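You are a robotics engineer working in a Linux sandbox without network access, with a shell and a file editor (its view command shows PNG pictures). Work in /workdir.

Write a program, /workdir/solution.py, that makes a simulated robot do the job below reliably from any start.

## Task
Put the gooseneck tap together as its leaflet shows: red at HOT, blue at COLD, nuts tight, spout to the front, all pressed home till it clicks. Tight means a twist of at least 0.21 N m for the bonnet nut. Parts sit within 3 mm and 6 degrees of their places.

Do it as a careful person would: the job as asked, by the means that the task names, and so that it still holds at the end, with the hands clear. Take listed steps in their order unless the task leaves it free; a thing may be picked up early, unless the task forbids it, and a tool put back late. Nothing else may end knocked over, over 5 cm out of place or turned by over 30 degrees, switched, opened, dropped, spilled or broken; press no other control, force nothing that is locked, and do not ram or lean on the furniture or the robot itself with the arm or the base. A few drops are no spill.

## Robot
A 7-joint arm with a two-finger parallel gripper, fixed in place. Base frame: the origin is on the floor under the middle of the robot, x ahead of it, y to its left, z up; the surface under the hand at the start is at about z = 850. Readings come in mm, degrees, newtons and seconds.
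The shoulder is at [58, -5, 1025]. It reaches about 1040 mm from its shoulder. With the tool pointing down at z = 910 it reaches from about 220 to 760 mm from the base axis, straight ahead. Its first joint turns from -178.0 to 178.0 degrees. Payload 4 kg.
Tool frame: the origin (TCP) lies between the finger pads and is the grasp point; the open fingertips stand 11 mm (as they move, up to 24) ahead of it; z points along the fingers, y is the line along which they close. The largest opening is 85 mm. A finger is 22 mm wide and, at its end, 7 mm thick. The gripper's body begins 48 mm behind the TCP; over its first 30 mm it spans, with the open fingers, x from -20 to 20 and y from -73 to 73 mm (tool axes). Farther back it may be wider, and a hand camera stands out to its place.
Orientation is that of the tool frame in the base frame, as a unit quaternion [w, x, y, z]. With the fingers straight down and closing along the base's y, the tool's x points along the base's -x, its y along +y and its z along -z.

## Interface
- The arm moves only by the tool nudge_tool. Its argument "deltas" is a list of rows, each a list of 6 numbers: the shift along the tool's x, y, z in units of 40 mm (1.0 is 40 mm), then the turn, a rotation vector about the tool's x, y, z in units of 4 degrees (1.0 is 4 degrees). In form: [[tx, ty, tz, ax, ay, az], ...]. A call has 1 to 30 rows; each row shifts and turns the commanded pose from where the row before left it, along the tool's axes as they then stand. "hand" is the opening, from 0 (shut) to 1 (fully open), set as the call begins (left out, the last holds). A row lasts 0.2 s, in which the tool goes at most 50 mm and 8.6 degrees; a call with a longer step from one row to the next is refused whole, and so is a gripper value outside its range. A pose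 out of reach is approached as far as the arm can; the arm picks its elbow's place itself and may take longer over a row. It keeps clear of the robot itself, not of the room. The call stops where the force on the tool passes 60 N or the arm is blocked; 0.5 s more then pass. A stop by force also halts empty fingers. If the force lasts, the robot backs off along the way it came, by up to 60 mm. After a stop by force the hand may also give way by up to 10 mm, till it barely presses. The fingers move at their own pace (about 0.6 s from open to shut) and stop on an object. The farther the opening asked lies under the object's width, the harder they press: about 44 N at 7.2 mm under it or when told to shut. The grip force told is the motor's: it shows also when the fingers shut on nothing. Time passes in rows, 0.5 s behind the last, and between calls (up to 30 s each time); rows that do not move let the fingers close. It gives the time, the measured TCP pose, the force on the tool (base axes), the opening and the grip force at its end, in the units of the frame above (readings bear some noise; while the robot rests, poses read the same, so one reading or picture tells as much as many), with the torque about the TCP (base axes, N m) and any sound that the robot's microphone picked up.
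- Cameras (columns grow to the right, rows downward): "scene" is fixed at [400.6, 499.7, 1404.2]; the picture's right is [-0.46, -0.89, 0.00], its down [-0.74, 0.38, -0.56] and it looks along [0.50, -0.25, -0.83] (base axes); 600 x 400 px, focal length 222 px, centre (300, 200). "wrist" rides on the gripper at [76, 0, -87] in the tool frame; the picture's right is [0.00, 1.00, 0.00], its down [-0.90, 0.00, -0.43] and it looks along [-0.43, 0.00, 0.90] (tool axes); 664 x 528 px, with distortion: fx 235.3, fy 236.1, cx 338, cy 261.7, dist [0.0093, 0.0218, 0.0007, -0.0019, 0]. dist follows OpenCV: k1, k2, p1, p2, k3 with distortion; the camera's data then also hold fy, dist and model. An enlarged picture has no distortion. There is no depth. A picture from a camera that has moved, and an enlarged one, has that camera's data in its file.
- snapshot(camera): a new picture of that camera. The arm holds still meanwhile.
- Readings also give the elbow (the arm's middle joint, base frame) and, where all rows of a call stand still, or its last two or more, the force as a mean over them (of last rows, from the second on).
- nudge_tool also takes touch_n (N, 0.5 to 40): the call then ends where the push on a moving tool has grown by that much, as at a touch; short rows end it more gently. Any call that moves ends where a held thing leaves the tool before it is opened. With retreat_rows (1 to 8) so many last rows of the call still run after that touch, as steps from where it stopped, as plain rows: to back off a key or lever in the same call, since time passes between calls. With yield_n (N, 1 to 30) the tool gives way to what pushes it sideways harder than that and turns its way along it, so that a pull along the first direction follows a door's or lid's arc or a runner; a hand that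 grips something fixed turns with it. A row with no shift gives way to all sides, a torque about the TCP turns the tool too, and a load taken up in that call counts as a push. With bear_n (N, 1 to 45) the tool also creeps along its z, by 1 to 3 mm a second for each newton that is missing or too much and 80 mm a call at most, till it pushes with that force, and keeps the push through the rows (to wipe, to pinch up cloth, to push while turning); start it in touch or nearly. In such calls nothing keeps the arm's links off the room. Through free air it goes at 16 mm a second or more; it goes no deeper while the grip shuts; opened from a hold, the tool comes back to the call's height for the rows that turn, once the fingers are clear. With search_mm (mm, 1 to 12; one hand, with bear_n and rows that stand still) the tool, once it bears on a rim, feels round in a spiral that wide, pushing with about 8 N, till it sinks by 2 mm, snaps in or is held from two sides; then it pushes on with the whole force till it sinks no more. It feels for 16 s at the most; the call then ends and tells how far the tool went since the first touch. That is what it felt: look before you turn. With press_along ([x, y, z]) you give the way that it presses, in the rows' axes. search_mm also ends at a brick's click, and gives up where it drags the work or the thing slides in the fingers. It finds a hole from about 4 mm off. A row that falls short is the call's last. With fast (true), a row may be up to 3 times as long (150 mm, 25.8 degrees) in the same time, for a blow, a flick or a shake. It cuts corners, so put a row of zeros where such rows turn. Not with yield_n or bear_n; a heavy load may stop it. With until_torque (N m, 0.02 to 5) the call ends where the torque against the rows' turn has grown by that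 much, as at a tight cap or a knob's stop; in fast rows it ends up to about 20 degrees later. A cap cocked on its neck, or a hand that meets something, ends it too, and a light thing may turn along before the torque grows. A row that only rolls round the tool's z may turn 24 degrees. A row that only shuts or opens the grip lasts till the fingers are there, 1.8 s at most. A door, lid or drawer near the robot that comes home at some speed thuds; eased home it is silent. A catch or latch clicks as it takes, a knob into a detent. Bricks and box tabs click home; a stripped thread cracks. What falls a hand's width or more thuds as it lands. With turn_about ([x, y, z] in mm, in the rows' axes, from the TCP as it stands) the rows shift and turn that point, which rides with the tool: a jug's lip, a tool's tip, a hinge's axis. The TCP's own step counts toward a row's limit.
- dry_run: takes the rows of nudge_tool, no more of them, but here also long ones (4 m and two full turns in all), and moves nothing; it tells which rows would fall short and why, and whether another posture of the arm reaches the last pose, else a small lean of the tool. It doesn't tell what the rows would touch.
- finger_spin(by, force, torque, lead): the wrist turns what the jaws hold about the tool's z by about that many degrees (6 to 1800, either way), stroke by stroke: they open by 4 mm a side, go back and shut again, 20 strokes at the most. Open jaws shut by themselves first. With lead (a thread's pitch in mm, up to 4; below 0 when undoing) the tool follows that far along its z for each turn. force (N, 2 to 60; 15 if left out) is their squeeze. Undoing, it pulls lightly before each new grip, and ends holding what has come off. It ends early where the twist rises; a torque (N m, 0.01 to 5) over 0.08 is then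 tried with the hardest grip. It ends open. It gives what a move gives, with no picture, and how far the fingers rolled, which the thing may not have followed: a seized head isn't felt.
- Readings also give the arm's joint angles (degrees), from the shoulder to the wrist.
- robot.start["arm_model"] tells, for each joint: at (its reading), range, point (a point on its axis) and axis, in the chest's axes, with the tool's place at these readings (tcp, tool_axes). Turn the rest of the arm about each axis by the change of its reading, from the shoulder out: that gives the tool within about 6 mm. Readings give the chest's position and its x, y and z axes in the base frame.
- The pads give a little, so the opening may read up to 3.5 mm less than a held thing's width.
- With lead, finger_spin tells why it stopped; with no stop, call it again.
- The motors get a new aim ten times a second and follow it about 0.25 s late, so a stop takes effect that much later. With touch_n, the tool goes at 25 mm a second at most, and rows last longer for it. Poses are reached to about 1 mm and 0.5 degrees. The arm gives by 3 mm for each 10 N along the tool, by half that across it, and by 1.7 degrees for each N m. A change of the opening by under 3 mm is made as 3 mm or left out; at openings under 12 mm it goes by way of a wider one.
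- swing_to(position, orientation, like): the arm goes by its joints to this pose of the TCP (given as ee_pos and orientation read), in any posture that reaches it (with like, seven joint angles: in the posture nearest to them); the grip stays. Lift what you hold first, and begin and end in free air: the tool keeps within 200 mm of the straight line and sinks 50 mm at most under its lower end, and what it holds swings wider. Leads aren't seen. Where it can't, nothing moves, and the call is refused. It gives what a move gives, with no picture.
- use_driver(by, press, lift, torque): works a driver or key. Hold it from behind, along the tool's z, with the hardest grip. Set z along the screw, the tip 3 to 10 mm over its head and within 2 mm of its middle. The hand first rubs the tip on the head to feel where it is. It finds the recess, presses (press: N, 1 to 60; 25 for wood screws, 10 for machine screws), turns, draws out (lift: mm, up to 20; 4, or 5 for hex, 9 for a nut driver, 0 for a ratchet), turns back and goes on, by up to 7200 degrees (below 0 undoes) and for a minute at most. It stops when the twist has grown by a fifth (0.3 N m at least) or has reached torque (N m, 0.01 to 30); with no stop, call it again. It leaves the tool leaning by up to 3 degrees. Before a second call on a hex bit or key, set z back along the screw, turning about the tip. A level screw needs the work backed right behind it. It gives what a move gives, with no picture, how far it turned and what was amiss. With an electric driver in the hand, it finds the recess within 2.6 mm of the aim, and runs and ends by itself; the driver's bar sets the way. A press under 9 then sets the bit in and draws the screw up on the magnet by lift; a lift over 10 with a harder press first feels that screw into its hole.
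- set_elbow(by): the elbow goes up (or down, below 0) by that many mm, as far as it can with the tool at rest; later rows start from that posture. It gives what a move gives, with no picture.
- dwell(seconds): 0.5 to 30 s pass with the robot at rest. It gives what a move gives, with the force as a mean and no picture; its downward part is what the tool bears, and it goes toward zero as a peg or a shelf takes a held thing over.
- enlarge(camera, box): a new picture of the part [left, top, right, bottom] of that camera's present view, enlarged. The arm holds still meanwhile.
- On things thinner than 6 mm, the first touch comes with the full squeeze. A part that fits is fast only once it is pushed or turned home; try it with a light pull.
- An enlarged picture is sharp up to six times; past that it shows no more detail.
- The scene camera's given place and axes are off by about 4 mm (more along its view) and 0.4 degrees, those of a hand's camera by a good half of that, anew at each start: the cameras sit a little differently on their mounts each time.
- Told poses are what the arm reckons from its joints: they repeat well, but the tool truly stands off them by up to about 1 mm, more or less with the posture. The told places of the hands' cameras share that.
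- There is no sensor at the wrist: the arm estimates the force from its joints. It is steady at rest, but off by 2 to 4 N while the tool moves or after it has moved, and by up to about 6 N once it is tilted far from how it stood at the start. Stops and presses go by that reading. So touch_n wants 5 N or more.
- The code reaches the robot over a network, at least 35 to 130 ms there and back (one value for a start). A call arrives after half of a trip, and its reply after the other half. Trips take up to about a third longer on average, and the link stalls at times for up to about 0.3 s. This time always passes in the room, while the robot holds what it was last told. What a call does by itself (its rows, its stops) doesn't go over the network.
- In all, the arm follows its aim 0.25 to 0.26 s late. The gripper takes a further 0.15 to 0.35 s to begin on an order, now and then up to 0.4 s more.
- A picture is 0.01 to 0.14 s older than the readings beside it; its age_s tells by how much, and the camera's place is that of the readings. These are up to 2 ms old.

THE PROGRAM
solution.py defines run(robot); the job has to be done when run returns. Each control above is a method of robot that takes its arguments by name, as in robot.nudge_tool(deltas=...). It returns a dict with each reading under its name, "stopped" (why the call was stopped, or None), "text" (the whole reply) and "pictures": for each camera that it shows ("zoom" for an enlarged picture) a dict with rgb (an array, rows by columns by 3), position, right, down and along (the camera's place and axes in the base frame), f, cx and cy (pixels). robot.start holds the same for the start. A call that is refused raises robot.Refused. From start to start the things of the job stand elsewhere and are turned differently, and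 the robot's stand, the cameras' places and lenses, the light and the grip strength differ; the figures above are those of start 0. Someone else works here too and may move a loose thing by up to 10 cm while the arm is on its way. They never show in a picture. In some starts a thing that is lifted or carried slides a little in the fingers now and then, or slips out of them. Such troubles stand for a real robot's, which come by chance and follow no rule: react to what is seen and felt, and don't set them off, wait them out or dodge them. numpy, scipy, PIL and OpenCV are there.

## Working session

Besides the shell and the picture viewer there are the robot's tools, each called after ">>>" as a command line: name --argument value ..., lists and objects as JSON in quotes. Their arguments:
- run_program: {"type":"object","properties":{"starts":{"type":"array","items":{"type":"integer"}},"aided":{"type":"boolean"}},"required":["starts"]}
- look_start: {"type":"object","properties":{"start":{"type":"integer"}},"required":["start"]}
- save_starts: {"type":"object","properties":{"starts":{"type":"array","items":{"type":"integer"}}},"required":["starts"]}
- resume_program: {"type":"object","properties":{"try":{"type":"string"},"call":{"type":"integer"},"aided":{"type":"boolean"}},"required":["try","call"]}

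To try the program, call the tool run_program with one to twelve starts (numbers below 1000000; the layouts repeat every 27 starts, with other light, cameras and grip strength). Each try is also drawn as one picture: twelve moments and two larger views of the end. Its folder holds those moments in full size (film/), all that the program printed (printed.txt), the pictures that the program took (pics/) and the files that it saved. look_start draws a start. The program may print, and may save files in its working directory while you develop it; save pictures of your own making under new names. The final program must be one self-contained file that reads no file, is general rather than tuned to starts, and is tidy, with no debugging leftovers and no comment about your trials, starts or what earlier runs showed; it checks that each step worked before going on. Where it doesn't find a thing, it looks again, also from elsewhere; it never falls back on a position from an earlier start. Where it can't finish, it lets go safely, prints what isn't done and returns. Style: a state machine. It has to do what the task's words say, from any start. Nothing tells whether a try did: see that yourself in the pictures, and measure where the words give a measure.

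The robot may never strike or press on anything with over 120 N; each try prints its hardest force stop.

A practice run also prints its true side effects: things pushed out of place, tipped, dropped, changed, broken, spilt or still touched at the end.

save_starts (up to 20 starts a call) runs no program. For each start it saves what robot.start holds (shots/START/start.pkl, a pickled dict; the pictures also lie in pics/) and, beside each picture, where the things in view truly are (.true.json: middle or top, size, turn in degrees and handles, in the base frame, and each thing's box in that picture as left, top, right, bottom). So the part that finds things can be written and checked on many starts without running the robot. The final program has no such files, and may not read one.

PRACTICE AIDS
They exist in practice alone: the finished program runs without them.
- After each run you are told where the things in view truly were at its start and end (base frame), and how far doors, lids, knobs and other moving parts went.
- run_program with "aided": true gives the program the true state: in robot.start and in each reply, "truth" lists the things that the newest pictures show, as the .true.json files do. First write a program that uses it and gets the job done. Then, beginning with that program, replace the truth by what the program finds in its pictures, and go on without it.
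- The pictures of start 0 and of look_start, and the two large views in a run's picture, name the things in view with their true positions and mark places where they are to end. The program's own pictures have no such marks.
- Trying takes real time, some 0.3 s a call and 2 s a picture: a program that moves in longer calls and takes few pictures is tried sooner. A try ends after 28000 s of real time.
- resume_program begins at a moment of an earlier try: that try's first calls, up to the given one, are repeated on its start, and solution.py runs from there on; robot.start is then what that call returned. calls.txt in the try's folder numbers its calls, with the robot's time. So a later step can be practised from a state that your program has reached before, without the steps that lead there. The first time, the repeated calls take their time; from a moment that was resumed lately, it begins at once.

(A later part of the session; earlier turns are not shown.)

```bash
cd /workdir; for d in runs/027_start*; do echo -n "$d: "; grep -E "calibrated|find " $d/log.txt | head -11 | awk '{printf "%s ", $2}' | tr -d ']'; echo -n " | next call: "; grep -E '^\[3[2-5] ' $d/log.txt | grep -E 'nudge' | head -1 | awk '{print $2}'; done; ls -la --time-style=full-iso runs/027_start4[5-9]/ runs/027_start5[01]; dmesg 2>/dev/null | tail -5; cat /sys/fs/cgroup/memory.events /sys/fs/cgroup/memory.max /sys/fs/cgroup/memory.peak 2>/dev/null; nproc
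```

```text
runs/027_start41: 166s 221s 359s 496s 528s 529s 590s 619s 637s 718s 781s  | next call: 877s]
runs/027_start45: 164s 220s 359s 499s 542s 543s 606s 632s 659s 738s 799s  | next call: 211s]
runs/027_start46: 177s 232s 370s 512s 544s 546s 611s 637s 662s 748s 812s  | next call: runs/027_start47: 164s 217s 350s 490s 533s 534s 587s 604s  | next call: runs/027_start48: 139s 190s 265s 412s 450s 451s 507s 539s 566s 663s 724s  | next call: 182s]
runs/027_start49: 126s 176s 248s 384s 421s 422s 481s 533s 556s  | next call: runs/027_start50: 163s 222s 360s 494s 543s 544s 597s 635s 652s 734s 793s  | next call: 885s]
runs/027_start51: 176s 230s 369s 511s 552s 553s 608s 636s 662s 744s 804s  | next call: 907s]
runs/027_start52: 148s 201s 281s 443s 484s 485s 554s 608s 634s 731s 802s  | next call: 923s]
runs/027_start53: 168s 218s 335s 475s 516s 517s 562s 594s 623s 709s 766s  | next call: 889s]
runs/027_start57: 143s 195s 265s 417s 455s 456s 519s 552s 574s 680s 747s  | next call: 187s]
runs/027_start61: 173s 227s 354s 495s 533s 534s 602s 639s 664s 756s 821s  | next call: 917s]
runs/027_start45/:
total 15552
drwxr-xr-x  4 agent agent    4096 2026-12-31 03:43:38.692938330 +0000 .
drwxr-xr-x 74 agent agent    4096 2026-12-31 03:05:23.048828584 +0000 ..
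-rw-r--r--  1 agent agent    8937 1970-01-01 00:00:00.000000000 +0000 calls.txt
drwxr-xr-x  2 agent agent    4096 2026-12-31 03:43:38.640938327 +0000 film
-rw-r--r--  1 agent agent 1847990 1970-01-01 00:00:00.000000000 +0000 film.png
-rw-r--r--  1 agent agent   69026 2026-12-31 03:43:04.584936699 +0000 log.txt
drwxr-xr-x  2 agent agent   12288 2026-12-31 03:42:58.215939798 +0000 pics
-rw-r--r--  1 agent agent      25 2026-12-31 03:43:04.584936699 +0000 printed.txt
-rw-r--r--  1 agent agent  106509 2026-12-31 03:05:21.012677428 +0000 solution.py
-rw-r--r--  1 agent agent 1057043 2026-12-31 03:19:48.726923441 +0000 state_0.pkl
-rw-r--r--  1 agent agent 1057404 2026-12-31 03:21:13.235405148 +0000 state_1.pkl
-rw-r--r--  1 agent agent 1060703 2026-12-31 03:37:56.969994987 +0000 state_10.pkl
-rw-r--r--  1 agent agent 1061065 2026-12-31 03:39:16.213617839 +0000 state_11.pkl
-rw-r--r--  1 agent agent 1061858 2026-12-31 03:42:50.214757705 +0000 state_12.pkl
-rw-r--r--  1 agent agent 1057767 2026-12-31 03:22:11.268922664 +0000 state_2.pkl
-rw-r--r--  1 agent agent 1058141 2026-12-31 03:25:48.768550634 +0000 state_3.pkl
-rw-r--r--  1 agent agent 1058504 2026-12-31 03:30:18.780707753 +0000 state_4.pkl
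-rw-r--r--  1 agent agent 1058875 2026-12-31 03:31:32.869971334 +0000 state_5.pkl
-rw-r--r--  1 agent agent 1059238 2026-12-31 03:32:50.896795513 +0000 state_6.pkl
-rw-r--r--  1 agent agent 1059603 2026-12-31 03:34:00.837713463 +0000 state_7.pkl
-rw-r--r--  1 agent agent 1059971 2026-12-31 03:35:20.902526708 +0000 state_8.pkl
-rw-r--r--  1 agent agent 1060342 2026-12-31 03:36:28.196907235 +0000 state_9.pkl
-rw-r--r--  1 agent agent   47614 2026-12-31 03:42:58.239304752 +0000 views.pkl

runs/027_start46/:
total 1760
drwxr-xr-x  4 agent agent    4096 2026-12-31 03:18:35.828866483 +0000 .
drwxr-xr-x 74 agent agent    4096 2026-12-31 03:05:23.048828584 +0000 ..
-rw-r--r--  1 agent agent     616 1970-01-01 00:00:00.000000000 +0000 calls.txt
drwxr-xr-x  2 agent agent    4096 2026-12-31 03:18:35.404866463 +0000 film
-rw-r--r--  1 agent agent 1651321 1970-01-01 00:00:00.000000000 +0000 film.png
-rw-r--r--  1 agent agent    4874 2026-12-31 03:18:26.884866056 +0000 log.txt
drwxr-xr-x  2 agent agent    4096 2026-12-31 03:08:41.557131672 +0000 pics
-rw-r--r--  1 agent agent       0 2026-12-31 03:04:53.196586188 +0000 printed.txt
-rw-r--r--  1 agent agent  106509 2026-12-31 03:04:52.866002216 +0000 solution.py
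-rw-r--r--  1 agent agent    6378 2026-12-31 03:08:41.668350437 +0000 views.pkl

runs/027_start47/:
total 1712
drwxr-xr-x  4 agent agent    4096 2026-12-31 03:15:37.468857957 +0000 .
drwxr-xr-x 74 agent agent    4096 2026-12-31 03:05:23.048828584 +0000 ..
-rw-r--r--  1 agent agent     595 1970-01-01 00:00:00.000000000 +0000 calls.txt
drwxr-xr-x  2 agent agent    4096 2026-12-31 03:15:37.168857942 +0000 film
-rw-r--r--  1 agent agent 1602295 1970-01-01 00:00:00.000000000 +0000 film.png
-rw-r--r--  1 agent agent    4304 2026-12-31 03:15:23.468857287 +0000 log.txt
drwxr-xr-x  2 agent agent    4096 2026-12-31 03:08:50.292767759 +0000 pics
-rw-r--r--  1 agent agent       0 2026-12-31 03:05:17.636828325 +0000 printed.txt
-rw-r--r--  1 agent agent  106509 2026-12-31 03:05:17.298565843 +0000 solution.py
-rw-r--r--  1 agent agent    6378 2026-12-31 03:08:50.364419905 +0000 views.pkl

runs/027_start48/:
total 15512
drwxr-xr-x  4 agent agent    4096 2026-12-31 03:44:46.460941570 +0000 .
drwxr-xr-x 74 agent agent    4096 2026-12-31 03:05:23.048828584 +0000 ..
-rw-r--r--  1 agent agent    9387 1970-01-01 00:00:00.000000000 +0000 calls.txt
drwxr-xr-x  2 agent agent    4096 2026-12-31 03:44:46.416941567 +0000 film
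-rw-r--r--  1 agent agent 1797252 1970-01-01 00:00:00.000000000 +0000 film.png
-rw-r--r--  1 agent agent   72473 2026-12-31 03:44:11.660939906 +0000 log.txt
drwxr-xr-x  2 agent agent   12288 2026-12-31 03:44:04.846807715 +0000 pics
-rw-r--r--  1 agent agent     147 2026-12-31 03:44:11.660939906 +0000 printed.txt
-rw-r--r--  1 agent agent  106509 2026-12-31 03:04:28.980592394 +0000 solution.py
-rw-r--r--  1 agent agent 1057043 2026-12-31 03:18:32.152866308 +0000 state_0.pkl
-rw-r--r--  1 agent agent 1057404 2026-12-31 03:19:59.050818104 +0000 state_1.pkl
-rw-r--r--  1 agent agent 1061135 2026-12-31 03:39:50.329210605 +0000 state_10.pkl
-rw-r--r--  1 agent agent 1061713 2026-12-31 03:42:21.228934627 +0000 state_11.pkl
-rw-r--r--  1 agent agent 1062074 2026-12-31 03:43:56.080939161 +0000 state_12.pkl
-rw-r--r--  1 agent agent 1058040 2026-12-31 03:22:06.841218347 +0000 state_2.pkl
-rw-r--r--  1 agent agent 1058411 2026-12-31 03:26:25.917803910 +0000 state_3.pkl
-rw-r--r--  1 agent agent 1058774 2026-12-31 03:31:25.807061619 +0000 state_4.pkl
-rw-r--r--  1 agent agent 1059307 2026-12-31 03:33:25.820909031 +0000 state_5.pkl
-rw-r--r--  1 agent agent 1059670 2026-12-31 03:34:35.109190431 +0000 state_6.pkl
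-rw-r--r--  1 agent agent 1060035 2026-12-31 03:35:45.810351314 +0000 state_7.pkl
-rw-r--r--  1 agent agent 1060403 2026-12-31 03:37:11.508919820 +0000 state_8.pkl
-rw-r--r--  1 agent agent 1060774 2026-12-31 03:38:18.233660882 +0000 state_9.pkl
-rw-r--r--  1 agent agent   49252 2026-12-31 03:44:04.868939581 +0000 views.pkl

runs/027_start49/:
total 1824
drwxr-xr-x  4 agent agent    4096 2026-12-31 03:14:29.272854697 +0000 .
drwxr-xr-x 74 agent agent    4096 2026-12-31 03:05:23.048828584 +0000 ..
-rw-r--r--  1 agent agent     616 1970-01-01 00:00:00.000000000 +0000 calls.txt
drwxr-xr-x  2 agent agent    4096 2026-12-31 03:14:28.852854676 +0000 film
-rw-r--r--  1 agent agent 1719308 1970-01-01 00:00:00.000000000 +0000 film.png
-rw-r--r--  1 agent agent    4621 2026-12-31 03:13:45.848852621 +0000 log.txt
drwxr-xr-x  2 agent agent    4096 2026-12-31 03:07:19.096957267 +0000 pics
-rw-r--r--  1 agent agent       0 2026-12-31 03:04:29.362197812 +0000 printed.txt
-rw-r--r--  1 agent agent  106509 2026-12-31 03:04:29.076787817 +0000 solution.py
-rw-r--r--  1 agent agent    6378 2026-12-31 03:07:19.186545610 +0000 views.pkl

runs/027_start50:
total 15512
drwxr-xr-x  4 agent agent    4096 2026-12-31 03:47:50.012950344 +0000 .
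drwxr-xr-x 74 agent agent    4096 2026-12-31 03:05:23.048828584 +0000 ..
-rw-r--r--  1 agent agent    9916 1970-01-01 00:00:00.000000000 +0000 calls.txt
drwxr-xr-x  2 agent agent    4096 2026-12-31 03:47:49.948950341 +0000 film
-rw-r--r--  1 agent agent 1791762 1970-01-01 00:00:00.000000000 +0000 film.png
-rw-r--r--  1 agent agent   75511 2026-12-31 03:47:10.616948461 +0000 log.txt
drwxr-xr-x  2 agent agent   12288 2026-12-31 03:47:04.613949869 +0000 pics
-rw-r--r--  1 agent agent      25 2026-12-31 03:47:10.616948461 +0000 printed.txt
-rw-r--r--  1 agent agent  106509 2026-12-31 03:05:22.230650732 +0000 solution.py
-rw-r--r--  1 agent agent 1057043 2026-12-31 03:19:47.882152242 +0000 state_0.pkl
-rw-r--r--  1 agent agent 1057404 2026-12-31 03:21:10.617233737 +0000 state_1.pkl
-rw-r--r--  1 agent agent 1061189 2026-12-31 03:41:52.428933250 +0000 state_10.pkl
-rw-r--r--  1 agent agent 1061551 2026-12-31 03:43:56.272939170 +0000 state_11.pkl
-rw-r--r--  1 agent agent 1062344 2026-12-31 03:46:53.174238722 +0000 state_12.pkl
-rw-r--r--  1 agent agent 1057767 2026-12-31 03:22:13.687042958 +0000 state_2.pkl
-rw-r--r--  1 agent agent 1058141 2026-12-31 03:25:57.198340725 +0000 state_3.pkl
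-rw-r--r--  1 agent agent 1058504 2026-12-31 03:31:02.656902187 +0000 state_4.pkl
-rw-r--r--  1 agent agent 1058875 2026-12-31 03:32:22.948906025 +0000 state_5.pkl
-rw-r--r--  1 agent agent 1059454 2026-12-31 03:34:25.246747685 +0000 state_6.pkl
-rw-r--r--  1 agent agent 1059819 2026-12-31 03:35:37.505305638 +0000 state_7.pkl
-rw-r--r--  1 agent agent 1060187 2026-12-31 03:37:04.367198073 +0000 state_8.pkl
-rw-r--r--  1 agent agent 1060720 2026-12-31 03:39:11.148925539 +0000 state_9.pkl
-rw-r--r--  1 agent agent   51554 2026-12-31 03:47:04.632948175 +0000 views.pkl

runs/027_start51:
total 15444
drwxr-xr-x  4 agent agent    4096 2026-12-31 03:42:26.656934886 +0000 .
drwxr-xr-x 74 agent agent    4096 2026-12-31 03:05:23.048828584 +0000 ..
-rw-r--r--  1 agent agent    8112 1970-01-01 00:00:00.000000000 +0000 calls.txt
drwxr-xr-x  2 agent agent    4096 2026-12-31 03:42:25.124934813 +0000 film
-rw-r--r--  1 agent agent 1749304 1970-01-01 00:00:00.000000000 +0000 film.png
-rw-r--r--  1 agent agent   62174 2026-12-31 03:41:52.784933267 +0000 log.txt
drwxr-xr-x  2 agent agent   12288 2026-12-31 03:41:36.193331344 +0000 pics
-rw-r--r--  1 agent agent      25 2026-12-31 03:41:52.784933267 +0000 printed.txt
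-rw-r--r--  1 agent agent  106509 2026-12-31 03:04:52.869349821 +0000 solution.py
-rw-r--r--  1 agent agent 1057043 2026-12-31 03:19:39.733951350 +0000 state_0.pkl
-rw-r--r--  1 agent agent 1057404 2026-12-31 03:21:30.175491051 +0000 state_1.pkl
-rw-r--r--  1 agent agent 1060703 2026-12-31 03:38:06.430337224 +0000 state_10.pkl
-rw-r--r--  1 agent agent 1061065 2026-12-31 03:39:49.429762855 +0000 state_11.pkl
-rw-r--r--  1 agent agent 1061426 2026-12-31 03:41:26.577141885 +0000 state_12.pkl
-rw-r--r--  1 agent agent 1057767 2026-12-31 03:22:29.556877657 +0000 state_2.pkl
-rw-r--r--  1 agent agent 1058141 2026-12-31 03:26:03.784887899 +0000 state_3.pkl
-rw-r--r--  1 agent agent 1058504 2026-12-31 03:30:37.107246311 +0000 state_4.pkl
-rw-r--r--  1 agent agent 1058875 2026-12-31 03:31:58.851654610 +0000 state_5.pkl
-rw-r--r--  1 agent agent 1059238 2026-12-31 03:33:12.611501360 +0000 state_6.pkl
-rw-r--r--  1 agent agent 1059603 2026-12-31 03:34:16.888911472 +0000 state_7.pkl
-rw-r--r--  1 agent agent 1059971 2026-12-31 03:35:36.501225482 +0000 state_8.pkl
-rw-r--r--  1 agent agent 1060342 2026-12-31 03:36:47.157560778 +0000 state_9.pkl
-rw-r--r--  1 agent agent   43880 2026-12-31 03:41:36.278286651 +0000 views.pkl
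2
```

```bash
cd /workdir; cat src/a_geometry.py src/c_vision.py
```

```text
"""Assembles the gooseneck tap in the order of its leaflet.

Parts are found by fitting their edges in pictures of the hand camera, carried on paths that are
checked against a model of the bench, and pressed or screwed home by feel. The job itself is the
state machine in class Job. Lengths are in mm, angles in degrees and forces in newtons.
"""
import collections
import enum
import functools
import itertools
from dataclasses import dataclass

import cv2
import numpy as np
from scipy.optimize import least_squares
from scipy.spatial import cKDTree
from scipy.spatial.transform import Rotation

# ---------------------------------------------------------------------------------------------
# Geometry
# ---------------------------------------------------------------------------------------------

X_AXIS, Y_AXIS, UP = np.eye(3)


def norm(v):
    return np.linalg.norm(v, axis=-1)


def unit(v):
    v = np.asarray(v, float)
    return v / np.maximum(norm(v), 1e-9)[..., None]


def rot(vector):
    return Rotation.from_rotvec(np.array(vector, float), degrees=True).as_matrix()


def rotvec(R):
    return Rotation.from_matrix(R).as_rotvec(degrees=True)


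def wrap(angle, period=360):
    return (angle + period / 2) % period - period / 2


def heading(v):
    return np.degrees(np.arctan2(v[1], v[0]))


def level(angle):
    """The horizontal unit vector(s) at that heading."""
    a = np.radians(angle)
    return np.stack([np.cos(a), np.sin(a), 0 * a], -1)


def angle_between(a, b):
    return np.degrees(np.arccos(np.clip(unit(a) @ unit(b), -1, 1)))


def rotation_onto(a, b):
    """The least rotation that takes direction a to direction b."""
    axis = np.cross(a, b)
    return rot(unit(axis if norm(axis) > 1e-9 else X_AXIS) * angle_between(a, b))


def pointing_down(yaw, pitch=0):
    """Tool axes with the fingers down, then pitched toward the heading `yaw`."""
    return rot(UP * yaw) @ rot(-Y_AXIS * pitch) @ np.diag([-1., 1., -1.])


def disc(radius, step):
    """A horizontal grid of shifts within a radius."""
    ticks = np.arange(-int(radius / step), int(radius / step) + 1) * step
    grid = np.array([(x, y, 0.) for x in ticks for y in ticks])
    return grid[norm(grid) <= radius + 1e-6]


class Pose:
    def __init__(self, p=(0, 0, 0), R=np.eye(3)):
        self.p, self.R = np.array(p, float), R

    def __matmul__(self, other):
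        if isinstance(other, Pose):
            return Pose(self.p + self.R @ other.p, self.R @ other.R)
        return np.asarray(other) @ self.R.T + self.p

    def local(self, points):
        return (points - self.p) @ self.R

    def inverse(self):
        return Pose(-self.p @ self.R, self.R.T)

    def shifted(self, v):
        return Pose(self.p + v, self.R)

    def turned(self, R, about=None):
        about = self.p if about is None else about
        return Pose(about + R @ (self.p - about), R @ self.R)

    @property
    def axis(self):
        return self.R[:, 2]

    @property
    def yaw(self):
        return heading(self.R[:, 1]) - 90

    @property
    def tilt(self):
        return angle_between(self.axis, UP)


def spun(angle, p=(0, 0, 0)):
    return Pose(p, rot(UP * angle))


def polyline(corners, spacing=1.5):
    """Points along straight edges, with their tangents."""
    points, tangents = [], []
    for a, b in zip(np.array(corners[:-1], float), np.array(corners[1:], float)):
        n = max(1, int(norm(b - a) / spacing))
        points.append(a + (b - a) * ((np.arange(n) + .5) / n)[:, None])
        tangents.append(np.tile(unit(b - a), (n, 1)))
    return np.vstack(points), np.vstack(tangents)


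def joined(curves):
    curves = list(curves) + [(np.zeros((0, 3)), np.zeros((0, 3)))]
    return np.vstack([c[0] for c in curves]), np.vstack([c[1] for c in curves])


class Box:
    """A box that hides and obstructs, but has no edges to be matched."""

    def __init__(self, xs, ys, zs, frame=Pose()):
        spans = np.sort(np.array([xs, ys, zs], float))
        self.half = (spans[:, 1] - spans[:, 0]) / 2
        self.frame = frame @ Pose(spans.mean(1))
        self.corners = self.frame @ (np.array(list(itertools.product((-1, 1), repeat=3))) * self.half)
        self.paint = None

    def contains(self, points):
        return (np.abs(self.frame.local(points)) < self.half).all(-1)

    def edges(self, eye):
        return []

    def surface(self, spacing):
        ticks = [np.linspace(-h, h, int(2 * h / spacing / 1.5) + 2) for h in self.half]
        grid = np.stack(np.meshgrid(*ticks), -1).reshape(-1, 3)
        return self.frame @ grid[(np.abs(grid) > self.half - 1e-6).any(1)]


class Turned:
    """A solid of revolution, or a prism of `sides` flats, given by its (radius, height) profile.

    The profile runs up the outside and on into the bore. `rims` are the indices of its corners
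    that show as edges."""
    CELL = 0.1

    def __init__(self, profile, rims=(), at=(0, 0, 0), axis=UP, sides=0, paint=None):
        self.profile = np.array(profile, float)
        self.frame = Pose(at, rotation_onto(UP, unit(axis)))
        self.sides, self.paint = sides, paint
        self.foot = self.profile[:, 1].min() - 1
        outline = [(-1, profile[0][1])] + list(profile) + [(-1, profile[-1][1])]
        outline = np.round((np.array(outline) - (0, self.foot)) / self.CELL).astype(np.int32)
        section = cv2.fillPoly(np.zeros(outline.max(0)[::-1] + 10, np.uint8), [outline], 1)
        self.section = cv2.erode(section, np.ones((5, 5), np.uint8)) > 0
        self.creases = [self.ring(*profile[i]) for i in rims]
        if sides:
            (r, low), (_, high) = profile[0], profile[1]
            self.creases += [polyline([c + UP * low, c + UP * high]) for c in self.polygon(r)[1:]]

    def polygon(self, r):
        return level((np.arange(self.sides + 1) + .5) * 360 / self.sides) * r / np.cos(np.pi / self.sides)

    def ring(self, r, h, spacing=1.2):
        if self.sides:
            return polyline(self.polygon(r) + UP * h, spacing)
        angles = np.linspace(0, 360, max(8, int(2 * np.pi * r / spacing)), endpoint=False)
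        return level(angles) * r + UP * h, level(angles + 90)

    def contains(self, points):
        q = self.frame.local(points)
        if self.sides:
            r = (q @ level(np.arange(self.sides) * 360 / self.sides).T).max(-1)
        else:
            r = np.hypot(q[..., 0], q[..., 1])
        rows, columns = self.section.shape
        return self.section[np.clip((q[..., 2] - self.foot) / self.CELL, 0, rows - 1).astype(int),
                            np.minimum(r / self.CELL, columns - 1).astype(int)]

    def edges(self, eye):
        """Creases, and the outlines of the walls as they are seen from `eye`."""
        curves, eye = list(self.creases), self.frame.local(eye)
        for (r0, h0), (r1, h1) in zip(self.profile[:-1], self.profile[1:]):
            if h1 - h0 < 3 or self.sides:
                continue
            cosine = (r0 + (r1 - r0) / (h1 - h0) * (eye[2] - h0)) / max(norm(eye[:2]), 1e-6)
            if abs(cosine) < 0.97:
                for side in (-1, 1):
                    out = level(heading(eye) + side * np.degrees(np.arccos(cosine)))
                    curves.append(polyline([out * r0 + UP * h0, out * r1 + UP * h1]))
        return [(self.frame @ p, t @ self.frame.R.T) for p, t in curves]

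    def surface(self, spacing):
        rings = [self.ring(r, h, spacing)[0] for r, h in self.profile]
        for a, b in zip(self.profile[:-1], self.profile[1:]):
            steps = np.linspace(a, b, int(norm(b - a) / spacing) + 2)[1:-1]
            rings += [self.ring(r, h, spacing)[0] for r, h in steps]
        return self.frame @ np.vstack(rings)


class Shape:
    """A rigid thing made of solids, with further edges given as lines."""

    def __init__(self, solids, lines=(), spacing=4):
        self.solids, self.lines = solids, list(lines)
        self.paint = next((s.paint for s in solids if s.paint), None)
        self.surface = np.vstack([s.surface(spacing) for s in solids])
        self.middle = (self.surface.min(0) + self.surface.max(0)) / 2
        self.radius = norm(self.surface - self.middle).max()

    def contains(self, points):
        return np.any([s.contains(points) for s in self.solids], 0)

    def resting(self, R):
        """Its pose when it is turned so, with its middle over the origin and its lowest point at zero."""
        return Pose(-np.r_[(R @ self.middle)[:2], (self.surface @ R[2]).min()], R)

    def edges(self, eye):
        return joined(self.lines + [c for s in self.solids for c in s.edges(eye)])


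class Placed:
    """A shape at a pose, to serve as one solid of a larger shape."""

    def __init__(self, shape, frame):
        self.shape, self.frame, self.paint = shape, frame, None

    def contains(self, points):
        points = self.frame.local(points)
        inside = norm(points - self.shape.middle) < self.shape.radius + 1
        inside[inside] = self.shape.contains(points[inside])
        return inside

    def edges(self, eye):
        points, tangents = self.shape.edges(self.frame.local(eye))
        return [(self.frame @ points, tangents @ self.frame.R.T)]

    def surface(self, spacing):
        return self.frame @ self.shape.surface


# ---------------------------------------------------------------------------------------------
# Vision: edges of a shape are matched with edges in pictures
# ---------------------------------------------------------------------------------------------

def told_pose(picture):
    axes = np.array([picture["right"], picture["down"], picture["along"]]).T
    return Pose(picture["position"], Rotation.from_matrix(axes).as_matrix())


class View:
    """An undistorted picture with the pose of its camera. `screens` are the hand and its load, as (shape, pose)."""

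    def __init__(self, picture, camera, screens=()):
        self.rgb, self.f = picture["rgb"], picture["f"]
        self.centre = np.array([picture["cx"], picture["cy"]])
        self.size = np.array(self.rgb.shape[1::-1])
        self.camera, self.screens = camera, list(screens)
        self.image = np.sqrt(self.rgb.astype(np.float32) * 255)
        self.smooth = cv2.GaussianBlur(self.image, (0, 0), 1.0)
        self.fields = {}

    def project(self, points):
        q = self.camera.local(points)
        return self.centre + self.f * q[..., :2] / np.maximum(q[..., 2:], 1)

    def on_level(self, pixels, z):
        """Where the rays through these pixels meet the height z."""
        flat = (np.asarray(pixels, float) - self.centre) / self.f
        rays = np.concatenate([flat, np.ones_like(flat[..., :1])], -1) @ self.camera.R.T
        return self.camera.p + rays * (z - self.camera.p[2]) / np.minimum(rays[..., 2:], -1e-3)

    def inside(self, pixels, margin=4):
        u, v = pixels[..., 0], pixels[..., 1]
        return (u > margin) & (v > margin) & (u < self.size[0] - 1 - margin) & (v < self.size[1] - 1 - margin)

    def pixels_per_mm(self, point):
        return self.f / max(self.camera.local(point)[2], 1)

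    @staticmethod
    def sample(image, pixels):
        flat = pixels.reshape(-1, 2).astype(np.float32)
        padded = np.pad(flat, ((0, 1024 - len(flat) % 1024), (0, 0))).reshape(-1, 1024, 2)
        values = cv2.remap(image, padded, None, cv2.INTER_LINEAR, borderMode=cv2.BORDER_REPLICATE)
        return values.reshape(padded.size // 2, -1)[:len(flat)].reshape(pixels.shape[:-1] + image.shape[2:])

    def field(self, blur):
        """The doubled direction of the edges at each pixel, near unit length on a clear edge."""
        blur = 2 ** (round(2 * np.log2(max(blur, 0.7))) / 2)
        if blur not in self.fields:
            image = cv2.GaussianBlur(self.image, (0, 0), blur)
            gx, gy = (cv2.Sobel(image, cv2.CV_32F, *d) * (blur + 0.7) / 8 for d in ((1, 0), (0, 1)))
            xx, yy, xy = (gx * gx).sum(2), (gy * gy).sum(2), (gx * gy).sum(2)
            self.fields[blur] = (np.dstack([xx - yy, 2 * xy]) / (xx + yy + 60)[..., None]).astype(np.float32)
        return self.fields[blur]

    def paints(self):
        """For each paint, how much each pixel looks like it, from 0 to 1."""
        r, g, b = np.log(cv2.GaussianBlur(self.rgb.astype(np.float32), (0, 0), 1.0) + 8).transpose(2, 0, 1)
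        return {"red": np.clip((r - g - 0.65 - np.maximum(g - b - 0.3, 0)) / 0.3, 0, 1),
                "blue": np.clip((b - g - 0.22) / 0.12, 0, 1),
                "metal": np.clip((r - b + 0.1) / 0.15, 0, 1)}

    def paint_near(self, paint):
        if paint not in self.fields:
            self.fields[paint] = cv2.dilate(self.paints[paint], np.ones((int(self.f / 40) + 1,) * 2, np.uint8))
        return self.fields[paint]

    def directions(self, points, tangents):
        pixels = self.project(points)
        return pixels, unit(self.project(points + 0.1 * tangents) - pixels)

    def shows(self, points, things):
        """Which points lie in the picture, hidden neither by the hand nor by `things`; they are on the first of these."""
        seen = self.inside(self.project(points))
        rays = unit(self.camera.p - points)
        steps = np.r_[np.arange(0.8, 12, 1.2), np.arange(12, 50, 2.5), np.arange(50, 150, 5)]
        samples = points[:, None] + rays[:, None] * steps[:, None]
        for shape, pose in things + [s for s in self.screens if s[0] is not things[0][0]]:
            near = seen[:, None] & (norm(samples - pose @ shape.middle) < shape.radius + 1)
            near &= steps < norm(self.camera.p - points)[:, None] - 30
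            if near.any():
                seen[np.nonzero(near)[0][shape.contains(pose.local(samples[near]))]] = False
        return seen

    def visible_edges(self, shape, pose, others=()):
        """Points and tangents, in the shape's own frame, of the edges that this view shows."""
        points, tangents = shape.edges(pose.local(self.camera.p))
        seen = self.shows(pose @ points, [(shape, pose), *others])
        return points[seen], tangents[seen]

    def support(self, points, tangents, shifts, blur):
        """For each shift and each of these edge points: how much the picture has such an edge, and whether it is in it."""
        along = self.directions(points + shifts.mean(0), tangents)[1]
        x, y, z = (np.add.outer(a, b, dtype=np.float32)
                   for a, b in zip((shifts @ self.camera.R).T, self.camera.local(points).T))
        z = self.f / np.maximum(z, 1)
        pixels = np.dstack([x * z + float(self.centre[0]), y * z + float(self.centre[1])])
        found = self.sample(self.field(blur * self.pixels_per_mm(points.mean(0) + shifts.mean(0))), pixels)
        support = found[..., 0] * (along[:, 1] ** 2 - along[:, 0] ** 2) - found[..., 1] * 2 * along.prod(1)
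        inside = self.inside(pixels)
        return support * inside, inside

    def nearest_edges(self, points, tangents, reach):
        """Searches across each edge; gives the pixels found, the normals and the edges' weights."""
        pixels, along = self.directions(points, tangents)
        normals = np.c_[-along[:, 1], along[:, 0]]
        steps = np.arange(-reach - 1.5, reach + 1.6, 0.5)
        across = pixels[:, None] + steps[:, None] * normals[:, None]
        profile = sum(self.sample(self.smooth, across + d * along[:, None]) for d in (-1.5, 0, 1.5)) / 3
        slope, steps = norm(profile[:, 2:] - profile[:, :-2]), steps[2:-2]
        before, here, after = slope[:, :-2], slope[:, 1:-1], slope[:, 2:]
        merit = np.where((here >= before) & (here > after), np.sqrt(here) / (1 + (steps / reach) ** 2), 0)
        best = np.arange(len(points)), merit.argmax(1)
        bend = np.minimum(before[best] - 2 * here[best] + after[best], -1e-6)
        offset = steps[best[1]] + np.clip(0.25 * (before[best] - after[best]) / bend, -0.5, 0.5)
        weight = np.clip((here[best] - 2) / 6, 0, 1) * (merit[best] > 0) * self.inside(pixels)
        return pixels + offset[:, None] * normals, normals, weight


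def match(shape, pose, views, shifts, blur, others=(), limit=None):
    """How well the shape fits the views at each shift: about 0 by chance, toward 1 where it is."""
    total, count = np.zeros(len(shifts)), np.zeros(len(shifts))
    for view in views:
        points, tangents = view.visible_edges(shape, pose, others)
        stride = len(points) // limit + 1 if limit else 1
        if len(points):
            support, inside = view.support(pose @ points[::stride], tangents[::stride] @ pose.R.T, shifts, blur)
            total, count = total + support.sum(1), count + inside.sum(1)
    return total / np.maximum(count, max(0.6 * count.max(), 15))


def quality(shape, pose, views, others=()):
    """How well the shape fits the views just there. Its edges have to fit in all directions, which
    keeps a mere straight line from passing for a long part."""
    total, count = np.zeros(6), np.zeros(6)
    for view in views:
        points, tangents = view.visible_edges(shape, pose, others)
        if len(points):
            points, tangents = pose @ points, tangents @ pose.R.T
            seen_as = np.cross(np.cross(tangents, points - view.camera.p), UP)
            shares = (unit(seen_as) @ level(np.arange(0, 180, 30)).T * norm(tangents[:, :2])[:, None]) ** 4
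            total += view.support(points, tangents, np.zeros((1, 3)), 0.2)[0][0] @ shares
            count += shares.sum(0)
    return min(total.sum() / max(count.sum(), 30), 0.15 + (total / np.maximum(count, 2)).min())


def paint_share(shape, pose, views, others=()):
    """How much of the shape's painted faces has the expected colour in the views; 1 is as much as can be asked."""
    if not shape.paint:
        return 1.
    values, surface = [], pose @ np.vstack([s.surface(3) for s in shape.solids if s.paint == shape.paint])
    for view in views:
        points = surface[view.shows(surface, [(shape, pose), *others])]
        values += list(view.sample(view.paints[shape.paint], view.project(points)))
    # Glossy faces mirror what is around them, so that only some of them show their own colour.
    return np.mean(values or [0]) / {"red": 0.5, "blue": 0.3, "metal": 0.2}[shape.paint]


def refine(shape, pose, views, spread, others=(), reaches=(1.5, 1, 0.6, 0.4), expected=None, axes=np.eye(3)):
    """Fits the pose to the edges near it. `spread` tells how far it may be from the `expected`
    pose: three lengths along and three angles about the `axes`."""
    expected = expected or pose
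    prior = np.kron(np.eye(2), axes.T) / np.array(spread, float)[:, None]
    for reach in reaches:
        rows, errors = [], []
        for view in views:
            points, tangents = view.visible_edges(shape, pose, others)
            if len(points) < 5:
                continue
            points, scale = pose @ points, view.pixels_per_mm(pose @ shape.middle)
            found, normals, weight = view.nearest_edges(points, tangents @ pose.R.T, max(reach * scale, 1.5))
            pixels = view.project(points)
            slopes = np.stack([((view.project(points + 0.01 * e) - pixels) * normals).sum(1) for e in np.eye(3)], 1)
            slopes *= 100 / scale
            weight = np.sqrt(weight * min(1, 40 / len(points))) / np.hypot(0.1, 0.5 / scale)
            rows.append(np.c_[slopes, np.radians(np.cross(points - pose.p, slopes)), weight])
            errors.append(((found - pixels) * normals).sum(1) / scale)
        if not rows:
            break
        rows, errors, step = np.vstack(rows), np.concatenate(errors), np.zeros(6)
        away = prior @ np.r_[expected.p - pose.p, rotvec(expected.R @ pose.R.T)]
        for width in (0.7 * reach, 0.4 * reach, 0.3 * reach, 0.3 * reach):
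            weight = rows[:, 6] / np.hypot(1, (errors - rows[:, :6] @ step) / width)
            step = np.linalg.lstsq(np.vstack([rows[:, :6] * weight[:, None], prior]),
                                   np.r_[errors * weight, away], rcond=None)[0]
        pose = pose.turned(rot(step[3:])).shifted(step[:3])
    return pose


def search(shape, guesses, views, radius, step, others=(), keep=1):
    """The best horizontal shifts of the guessed poses within a radius, as (score, pose)."""
    shifts, found = disc(radius, step), []
    for guess in guesses:
        scores = match(shape, guess, views, shifts, 0.45 * step, others, limit=150)
        found.append((scores.max(), guess.shifted(shifts[scores.argmax()])))
    return sorted(found, key=lambda f: -f[0])[:keep]


def outline_from_above(shape, pose, limit):
    """Some of the edges that show from straight above, as points and tangents."""
    points, tangents = shape.edges(pose.local(pose @ shape.middle + 350 * UP))
    above = points[:, None] + np.arange(0.8, 60, 1.2)[:, None] * pose.R[2]
    seen = np.nonzero(~shape.contains(above).any(1))[0]
    seen = seen[np.linspace(0, len(seen) - 1, min(limit, len(seen))).astype(int)]
    return pose @ points[seen], tangents[seen] @ pose.R.T


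def scan(shape, guesses, views, places, step):
    """Yields the guessed poses when moved to any of the places, the likeliest first and well apart from each other."""
    found = []
    for guess in guesses:
        points, tangents = outline_from_above(shape, guess, 36 + int(shape.radius / 2))
        total, seen = np.zeros(len(places)), np.zeros(len(places))
        for view in views if len(points) else ():
            pixels = view.project(guess @ shape.middle + places)
            inside = view.inside(pixels, 10)
            seen += inside
            if shape.paint in ("red", "blue"):
                inside[inside] = view.sample(view.paint_near(shape.paint), pixels[inside]) > 0.5
            tiles = (places[:, :2] // 120) @ (1, 100)
            for tile in np.unique(tiles[inside]):
                chosen = inside & (tiles == tile)
                total[chosen] += view.support(points, tangents, places[chosen], 0.5 * step)[0].mean(1)
        scores = total / (seen + 0.4)
        found += [(scores[i], guess.shifted(places[i])) for i in np.argsort(-scores)[:560] if scores[i] > 0.1]
    best = []
    for _, pose in sorted(found, key=lambda f: -f[0]):
        if all(norm(pose @ shape.middle - other @ shape.middle) > max(8, shape.radius / 4)
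               or angle_between(pose.axis, other.axis) > 40 for other in best):
            best.append(pose)
            yield pose
```

```bash
cd /workdir; cat src/j_job.py
```

```text
# ---------------------------------------------------------------------------------------------
# The job
# ---------------------------------------------------------------------------------------------

State = enum.Enum("State", "SURVEY NEXT LOCATE PICK SET_DOWN INSERT SCREW CHECK PRESS INSPECT RECOVER GIVE_UP DONE")


class Job:
    """The state machine. Each state has a method of its name, which returns the next state."""
    PATIENCE = 10    # the setbacks that one step may have
    TIGHT = 0.45     # N m
    DOWN = 1.8       # the most that a part which is home may seem to stand over its seat

    def __init__(self, robot):
        self.robot, self.arm = robot, Arm(robot)
        self.bench = Bench(self.arm)
        self.leaflet, self.body = Thing(LEAFLET), Part(BODY_KIND)
        self.eye, self.finder, self.planner = Eye(self.arm, self.bench), Finder(self.bench, self.body), Planner(self.bench)
        self.loose = [Part(kind) for kind, _ in STEPS]
        self.trays = list(self.bench.trays.values())
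        self.bench.things = [self.leaflet, self.body] + self.trays + self.loose
        self.mounted = []    # a Placed solid for each step that is done
        self.part = self.plan = None
        self.setbacks = self.presses = self.set_downs = self.misses = self.sweeps = 0
        self.tight, self.trouble = False, None
        self.silent = []     # the parts that are down, but have not clicked

    def run(self):
        state = State.SURVEY
        while state is not State.DONE:
            note("==", state.name, self.part and self.part.kind.name)  #dev
            try:
                state = getattr(self, state.name.lower())()
            except (Setback, self.robot.Refused) as trouble:
                note("!! SETBACK", state.name, self.part and self.part.kind.name, trouble, loud=True)  #dev
                self.trouble, self.setbacks = trouble, self.setbacks + 1
                state = State.RECOVER if self.setbacks <= self.PATIENCE else State.GIVE_UP

    @property
    def place(self):
        """Where the part of this step belongs, in the body's frame."""
        kind, (x, y) = STEPS[len(self.mounted)]
        return Pose((x, y, kind.seat))

    @property
    def seat(self):
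        return self.body.pose @ self.place

    @property
    def carried(self):
        return self.arm.tool @ self.bench.grasp

    @property
    def clicked(self):
        """Whether the part of this step has clicked, with all before it still fast."""
        return self.arm.clicks + len(self.silent) > sum(kind.clicks for kind, _ in STEPS[:len(self.mounted)])

    def gap(self, goal):
        """How far the held part is over that pose."""
        return self.carried.p[2] - goal.p[2]

    # ----- looking for things -----

    def sweep(self):
        """Pictures of the whole bench, each time from another side."""
        self.sweeps += 1
        x = 520 if self.leaflet.pose is None else np.clip(self.leaflet.pose.p[0] - 170, 430, 570)
        return self.eye.sweep(x, -90 if self.sweeps % 2 else 90)

    def review(self, part, views, centre, half):
        """Finds the part anew in wide views, and with it all else that is no longer where it was."""
        astray = [(thing, centre, half) for thing in [part] + self.trays if thing is part or thing.pose is None]
        for other in [self.body] + self.trays + self.loose:
            if other in self.bench.standing(part) and sum(v.inside(v.project(other.middle), 40) for v in views) > 1:
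                if self.finder.fit(other, other.pose, views, 3)[0] < Finder.LIKELY:
                    astray.append((other, other.middle[:2], (120, 120)))
        for other, _, _ in astray:
            other.pose = None
        for other, centre, half in sorted(astray, key=lambda a: -a[0].shape.radius):
            self.finder.find([other], views, centre, half)

    def pin_down(self, part):
        """Finds the part exactly: where it was last, or else around there, or else anywhere on the bench."""
        def confirmed():
            for _ in range(3):
                aim = part.middle
                if not self.finder.confirm(part, self.eye.looks(aim, min(part.shape.radius + 14, 90))):
                    break
                if norm(part.middle - aim) < 12:
                    return True
            return False

        if part.pose is not None and confirmed():
            return
        areas = [WHOLE_BENCH] if part.pose is None else [(part.middle[:2], (135, 135)), WHOLE_BENCH]
        for area in areas:
            part.decoys = []
            views = self.sweep() if area is WHOLE_BENCH else self.eye.looks(np.r_[area[0], self.bench.table + 20], 130, 340)
            part.upright &= self.setbacks == 0
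            self.review(part, views, *area)
            while part.pose is not None and len(part.decoys) < 4:
                if confirmed():
                    return
                part.decoys.append(part.middle)
                self.finder.find([part], views, *area)
        raise Setback(f"the {part.kind.name} is not to be found")

    def look_in_hand(self):
        shape = self.part.shape
        if self.finder.in_hand(self.eye.take(self.carried @ shape.middle, shape.radius + 10)) < 0.15:
            raise Setback("the part is not to be seen in the hand")

    # ----- moves that several states use -----

    def go_over(self, tools, opening=None, lift=0):
        """Goes over the first of these tool poses that there is a way to, and gives its index. If the opening that the
        hand is to have there is given, the handiest comes first."""
        obstacles = self.bench.obstacles(self.part)
        for index in range(len(tools)) if opening is None else self.planner.handiest(tools, opening, obstacles)[:5]:
            if self.bench.travel(self.bench.above(tools[index], lift)):
                return index
        raise Setback("there is no way to the place")

    def let_go(self, spare=7):
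        self.part.pose, self.bench.held = self.carried, None
        self.arm.set_hand(max(self.bench.hold.width, self.arm.opening) + spare)
        self.bench.withdraw()

    def holds(self):
        return -self.bench.hold.give < self.arm.opening - self.bench.hold.width < 7

    def draw_from_holder(self):
        """Sets the held part upright, so that it does not wedge, and draws it out slowly."""
        part, arm = self.part, self.arm
        upright = arm.aim.turned(rotation_onto(part.pose.axis, UP), part.pose @ (0, 0, 11))
        arm.move(upright.shifted(UP * 2), 1)
        arm.move(upright.shifted(UP * 28), 2)

    def feed(self, goal, aside=np.zeros(3)):
        """Lowers the held part toward that pose until it bears, and feels for the opening if it meets a rim."""
        kind, arm, tool = self.part.kind, self.arm, goal @ self.bench.grasp.inverse()
        arm.move(tool.shifted(aside + UP * max(self.gap(goal), kind.entry + 15)))
        if not arm.lower(tool.shifted(aside + UP * (kind.entry + 4)), 5):
            raise Setback("something is in the way over the seat")
        entry = tool.shifted(UP * (kind.entry + 3))
        arm.move(entry)
        note("at entry", goal.local(self.carried.p), round(self.carried.tilt, 1))  #dev
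        if norm((entry.p - arm.tool.p)[:2]) > 0.5:
            arm.move(arm.aim.shifted(entry.p - arm.tool.p))
        for _ in range(5):
            before = self.gap(goal)
            arm.move(arm.aim.shifted(-UP * (before + 2)), 2.5, touch_n=6)
            note("touch at gap", round(self.gap(goal), 1), goal.local(self.carried.p))  #dev
            if not self.holds():
                break
            if self.gap(goal) < kind.engaged:
                return
            if self.gap(goal) > before - 2:    # only a touch that stops it twice is a rim
                arm.press(12, search_mm=4)
        raise Setback("the part has not gone in")

    def push_home(self):
        """Presses the held part until it clicks or is down; a keyed part is turned to and fro if it sticks."""
        kind, arm = self.part.kind, self.arm
        for force in np.unique(np.minimum((22, 30, 38, 45), kind.press)):
            if not self.clicked:
                arm.press(float(force))
        for turn in (5, -10, 15, -20, 10) if kind.period == 180 else ():
            if self.gap(self.seat) > 1.5:
                arm.press(kind.press, blend(arm.aim, arm.aim.turned(rot(UP * turn), self.carried.p), 5, 1))
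        note("pressed to gap", round(self.gap(self.seat), 1), self.seat.local(self.carried.p), arm.clicks)  #dev
        arm.press(1.5)

    # ----- the states -----

    def survey(self):
        """Finds the leaflet and the body, calibrates the camera on the body, and finds the loose parts."""
        self.bench.go_home()
        self.eye.error = Pose()
        views, scene = self.sweep(), self.robot.start["pictures"]["scene"]
        self.leaflet.pose = self.finder.find_leaflet(views + [View(scene, told_pose(scene))])
        if not self.finder.find([self.body], views, *WHOLE_BENCH):
            raise Setback("the tap body is not to be found")
        if self.eye.calibrate(self.body) < Finder.FOUND:
            raise Setback("the tap body does not look as it should")
        note("calibrated", self.eye.error.p, rotvec(self.eye.error.R), self.body.pose.p, self.body.pose.yaw, self.leaflet.pose.p)  #dev
        for view in views:
            view.camera = view.camera @ self.eye.error
        things = self.trays + self.loose
        for kind in sorted({thing.kind for thing in things}, key=lambda kind: (-kind.shape.radius, kind.name)):
            found = self.finder.find([thing for thing in things if thing.kind is kind], views, *WHOLE_BENCH)
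            if found and kind is SPOUT_KIND:
                self.bench.headroom = 70
        return State.NEXT

    def next(self):
        """Takes up the leaflet's next step."""
        self.setbacks = self.presses = self.set_downs = 0
        self.tight = False
        if len(self.mounted) == len(STEPS):
            return State.INSPECT
        parts = [part for part in self.loose if part.kind is STEPS[len(self.mounted)][0]]
        self.part = min(parts, key=lambda part: np.inf if part.pose is None else norm(part.pose.p))
        return State.LOCATE

    def locate(self):
        self.pin_down(self.part)
        return State.PICK

    def pick(self):
        """Takes the part by a grip that serves to put it in, or else to lay it down a better way."""
        part, arm, bench = self.part, self.arm, self.bench
        if self.set_downs > 6:
            raise Setback(f"the {part.kind.name} does not come to stand right")
        for self.plan in self.planner.plans(part, self.seat, 50 + 120 * max(0, self.set_downs - 1))[:6]:
            arm.set_hand(self.plan.opening)
            if bench.travel(bench.above(part.pose @ self.plan.grip)):
                break
            part.failed_grips.append(part.pose.R @ self.plan.grip.R)
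        else:
            if not self.at_seat():
                self.part = next((twin for twin in self.loose if twin.kind is part.kind and twin is not part), part)
            raise Setback(f"there is no way to grip the {part.kind.name}")
        grip, bench.hold = self.plan.grip, self.plan.hold
        note("plan", round(self.plan.cost), grip.p, round(grip.yaw), round(180 - grip.tilt), self.plan.opening, self.plan.release, round(180 - (part.pose @ grip).tilt))  #dev
        lowest = (part.pose @ grip @ hand_at(round(arm.opening)).corners)[:, 2].min()
        arm.lower((part.pose @ grip).shifted(UP * (part.points[:, 2].max() + 14 - lowest)), 5)
        if not self.finder.still_there(part, self.eye.take(part.middle, part.shape.radius + 8)):
            raise Setback(f"the {part.kind.name} is not where it was")
        part.upright, tool = False, part.pose @ grip
        if not arm.lower(tool, 4):
            arm.move(arm.aim.shifted(UP))
        if arm.tool.p[2] < tool.p[2] + np.ptp(bench.hold.span) / 2 + 1:
            arm.set_hand(0)
        if not self.holds():
            part.failed_grips.append(tool.R)
            raise Setback(f"the fingers have not got the {part.kind.name}")
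        grasp = arm.tool.inverse() @ part.pose
        bench.held, bench.grasp = part, grasp.shifted(-Y_AXIS * (grasp @ bench.hold.centre)[1])
        self.misses = 0
        if part.stowed:
            self.draw_from_holder()
        bench.withdraw()
        if not self.holds():
            raise Setback(f"the {part.kind.name} has slipped out")
        return State.INSERT if self.plan.release is None else State.SET_DOWN

    def set_down(self):
        """Sets the held part down, as nearly upright as the grip allows, to take it again by a better grip."""
        part, arm, bench = self.part, self.arm, self.bench
        self.look_in_hand()
        tilts, obstacles = [t for t in part.kind.releases if t >= (self.plan.release or 0)], bench.obstacles()
        choices = (self.planner.releases(part, bench.hold, bench.grasp.inverse(), tilt, obstacles) for tilt in tilts)
        tools = [tool for _, tool in next(filter(None, choices), [])]
        tool = tools[self.go_over(tools, lift=40)]
        note("release", tool.p, round(180 - tool.tilt), round((tool @ bench.grasp).tilt))  #dev
        if part.kind.holder and (tool @ bench.grasp).tilt < 20:
            self.look_in_hand()
            self.finder.still_there(bench.trays[part.kind.holder[0]], self.eye.take(bench.holder(part).p, 70))
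            self.feed(spun(self.carried.yaw, bench.holder(part).p))
        else:
            arm.move(tool.shifted(UP * 40), 10)
            arm.lower(tool.shifted(-UP * 0.5), 3)
        if not self.holds():
            raise Setback("the part has slipped out")
        self.let_go(10)
        self.set_downs += 1
        return State.LOCATE

    def insert(self):
        """Carries the part over its seat, looks at both, and puts it in."""
        kind, arm, bench = self.part.kind, self.arm, self.bench
        aside = Pose(-Y_AXIS * kind.sidestep)
        self.misses += 1
        for _ in range(3):
            tools = [self.seat @ aside @ spun(turn) @ bench.grasp.inverse() for turn in kind.seatings]
            turn = kind.seatings[self.go_over(tools, arm.opening + 7, kind.entry + 15)]
            self.look_in_hand()
            if self.carried.tilt < 3:
                break
        if not self.finder.still_there(self.body, self.eye.take(self.body.pose @ (self.place.p[0] / 3, 0, 65), 75)):
            self.pin_down(self.body)
            raise Setback("the tap body was not where it had been")
        self.feed(self.seat @ spun(turn), self.body.pose.R @ aside.p)
        if kind is not NUT_KIND:
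            self.push_home()
        elif arm.tool.tilt > 177 and bench.hold is NUT_HOLD:
            return State.SCREW
        self.let_go()
        return State.CHECK

    def screw(self):
        """Runs the nut down its thread, and tightens it with the hardest grip."""
        part, arm, bench = self.part, self.arm, self.bench
        if not bench.held:
            nut = spun(part.pose.yaw, np.r_[self.seat.p[:2], part.pose.p[2]])
            bench.hold = hold = NUT_HOLD
            grips = [Pose(UP * (hold.span[0] + fingertip(hold.width)), pointing_down(side)) for side in hold.sides]
            arm.set_hand(hold.width + 13)
            grip = grips[self.go_over([nut @ grip for grip in grips], arm.opening)]
            if not arm.lower(nut @ grip, 4):
                raise Setback("the fingers have not got round the nut")
            arm.set_hand(0)
            bench.held, bench.grasp = part, grip.inverse()
        for _ in range(4):
            arm.call("finger_spin", by=1440, force=15, torque=0.3, lead=1.6)
            if arm.stopped:
                break
        note("spun to gap", round(self.gap(self.seat), 1), self.seat.local(self.carried.p))  #dev
        slack = arm.moment[2]
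        arm.set_hand(0)
        for _ in range(7):
            arm.follow([arm.aim.turned(rot(-UP * 3), self.carried.p)])
            self.tight = min(arm.moment[2], arm.moment[2] - slack + 0.05) > self.TIGHT
            if self.tight:
                break
        note("tight", self.tight, arm.moment[2], slack)  #dev
        self.let_go(13)
        return State.CHECK

    def check(self):
        """Looks whether the part is home, and if it is not, what is left to do."""
        part, kind, body = self.part, self.part.kind, self.body
        part.pose, middle = self.seat, body.pose @ (self.place.p[0] / 2, 0, 85)
        views = self.eye.looks(middle, 80)
        if not self.finder.confirm(body, views):
            part.pose = None
            self.pin_down(body)
            part.pose = self.seat
            raise Setback("the tap body was not where it had been")
        score, part.pose = self.finder.in_seat(part, self.seat, views)
        if score < Finder.FOUND or part.pose.p[2] > self.seat.p[2] + self.DOWN:
            note("check again", round(score, 2), self.seat.local(part.pose.p))  #dev
            views += self.eye.looks(middle, 80, earlier=views)
            score, part.pose = self.finder.in_seat(part, self.seat, views)
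        if score < Finder.FOUND:
            score, part.pose = best_of((score, part.pose), self.finder.askew(part, self.seat, views, 0, kind.entry + 6))
        gap, askew = part.pose.p[2] - self.seat.p[2], min(abs(wrap(part.pose.yaw - self.seat.yaw - turn)) for turn in kind.seatings)
        note("check", round(score, 2), self.seat.local(part.pose.p), round(part.pose.tilt, 1), round(askew, 1), self.clicked, self.tight)  #dev
        if score < Finder.LIKELY:
            part.pose = Pose(np.r_[self.seat.p[:2], self.bench.table])
            return State.LOCATE
        down, self.presses = gap < self.DOWN, self.presses + 1
        if down and kind.clicks and not self.clicked and self.presses > 5:
            self.silent.append(kind.name)
        if down and (self.tight if kind is NUT_KIND else self.clicked or not kind.clicks):
            self.mounted.append(Placed(kind.shape, spun(part.pose.yaw - body.pose.yaw, self.place.p)))
            body.shape = Shape(BODY.solids + self.mounted, BODY.lines)
            self.loose.remove(part)
            self.bench.things.remove(part)
            return State.NEXT
        if self.presses > 6:
            self.setbacks = self.PATIENCE
            raise Setback(f"the {kind.name} does not go home")
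        if gap < kind.engaged + 2 and kind is NUT_KIND:
            return State.SCREW
        return State.PRESS if gap < kind.engaged + 2 and kind.flat_top and self.presses % 3 else State.PICK

    def press(self):
        """Presses on the part's top with the shut fingers; with their lower edge, where the hand has to lean."""
        arm, top = self.arm, np.r_[self.seat.p[:2], self.part.points[:, 2].max()]
        arm.set_hand(0)
        for lean in (0, 12, 24):
            axes = [pointing_down(yaw, pitch) for yaw in ALL_ROUND for pitch in {-lean, lean}]
            tools = [Pose(top, R) @ Pose((np.sign(R[2, 0].round(2)) * (PAD_HALF_WIDTH - 2), 0, -fingertip(0) - lean / 25))
                     for R in axes]
            if self.planner.handiest(tools, 0, self.bench.obstacles(self.part)):
                break
        arm.lower(tools[self.go_over(tools, 0, 20)].shifted(-UP * 3), 3)
        for force in (25, 35, 45):
            if not self.clicked:
                arm.press(force)
        self.bench.withdraw()
        return State.CHECK

    def inspect(self):
        """A last look at the whole tap, which also leaves the hand clear of it."""
        self.part = None
        views = self.eye.looks(self.body.pose @ (0, -15, 110), 100, 300)
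        if not self.finder.confirm(self.body, views):
            self.pin_down(self.body)
        print("The tap is put together" + "".join(f", but a {name} has not clicked" for name in self.silent) + ".")
        return State.DONE

    def recover(self):
        """Backs off after a setback, and goes on from what the hand still holds."""
        part, arm, bench = self.part, self.arm, self.bench
        arm.wait(2)
        if bench.held and not self.holds():
            part.pose, bench.held = self.carried, None
            part.pose = part.pose if self.at_seat() else Pose(np.r_[part.middle[:2], bench.table])
        if bench.hold and not bench.held:
            arm.set_hand(max(arm.opening, bench.hold.width + 7))
        bench.withdraw()
        if self.setbacks % 3 == 2 or arm.kinematics.margin(arm.joints) < 3:
            bench.go_home()
        if self.setbacks % 3 == 0 and part and part.pose is not None and not bench.held and not self.at_seat():
            self.review(part, self.sweep(), part.middle[:2], (60, 60))
        if self.body.pose is None and part:
            self.pin_down(self.body)
        if bench.held:
            regrip = self.plan.release is not None or self.misses > (3 if part.kind.holder else 1)
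            return State.SET_DOWN if regrip and self.setbacks % 4 else State.INSERT
        if part:
            return State.CHECK if part.pose is None or self.at_seat() else State.LOCATE
        return State.INSPECT if self.mounted else State.SURVEY

    def at_seat(self):
        offset = self.part.pose.p - self.seat.p
        return norm(offset[:2]) < 10 and offset[2] > -10

    def give_up(self):
        """Puts down what the hand holds, where it was taken from, and tells what is not done."""
        try:
            if self.bench.held:
                self.bench.withdraw()
                tool = self.part.pose @ self.plan.grip
                if self.bench.travel(self.bench.above(tool)):
                    self.arm.lower(tool, 4)
                    self.let_go()
            self.bench.withdraw()
        except (Setback, self.robot.Refused):
            pass
        missing = ", ".join(kind.name for kind, _ in STEPS[len(self.mounted):]) or "the last look"
        print(f"Stopped, because {self.trouble}. Not done: {missing}.")
        return State.DONE


def run(robot):
    Job(robot).run()
```

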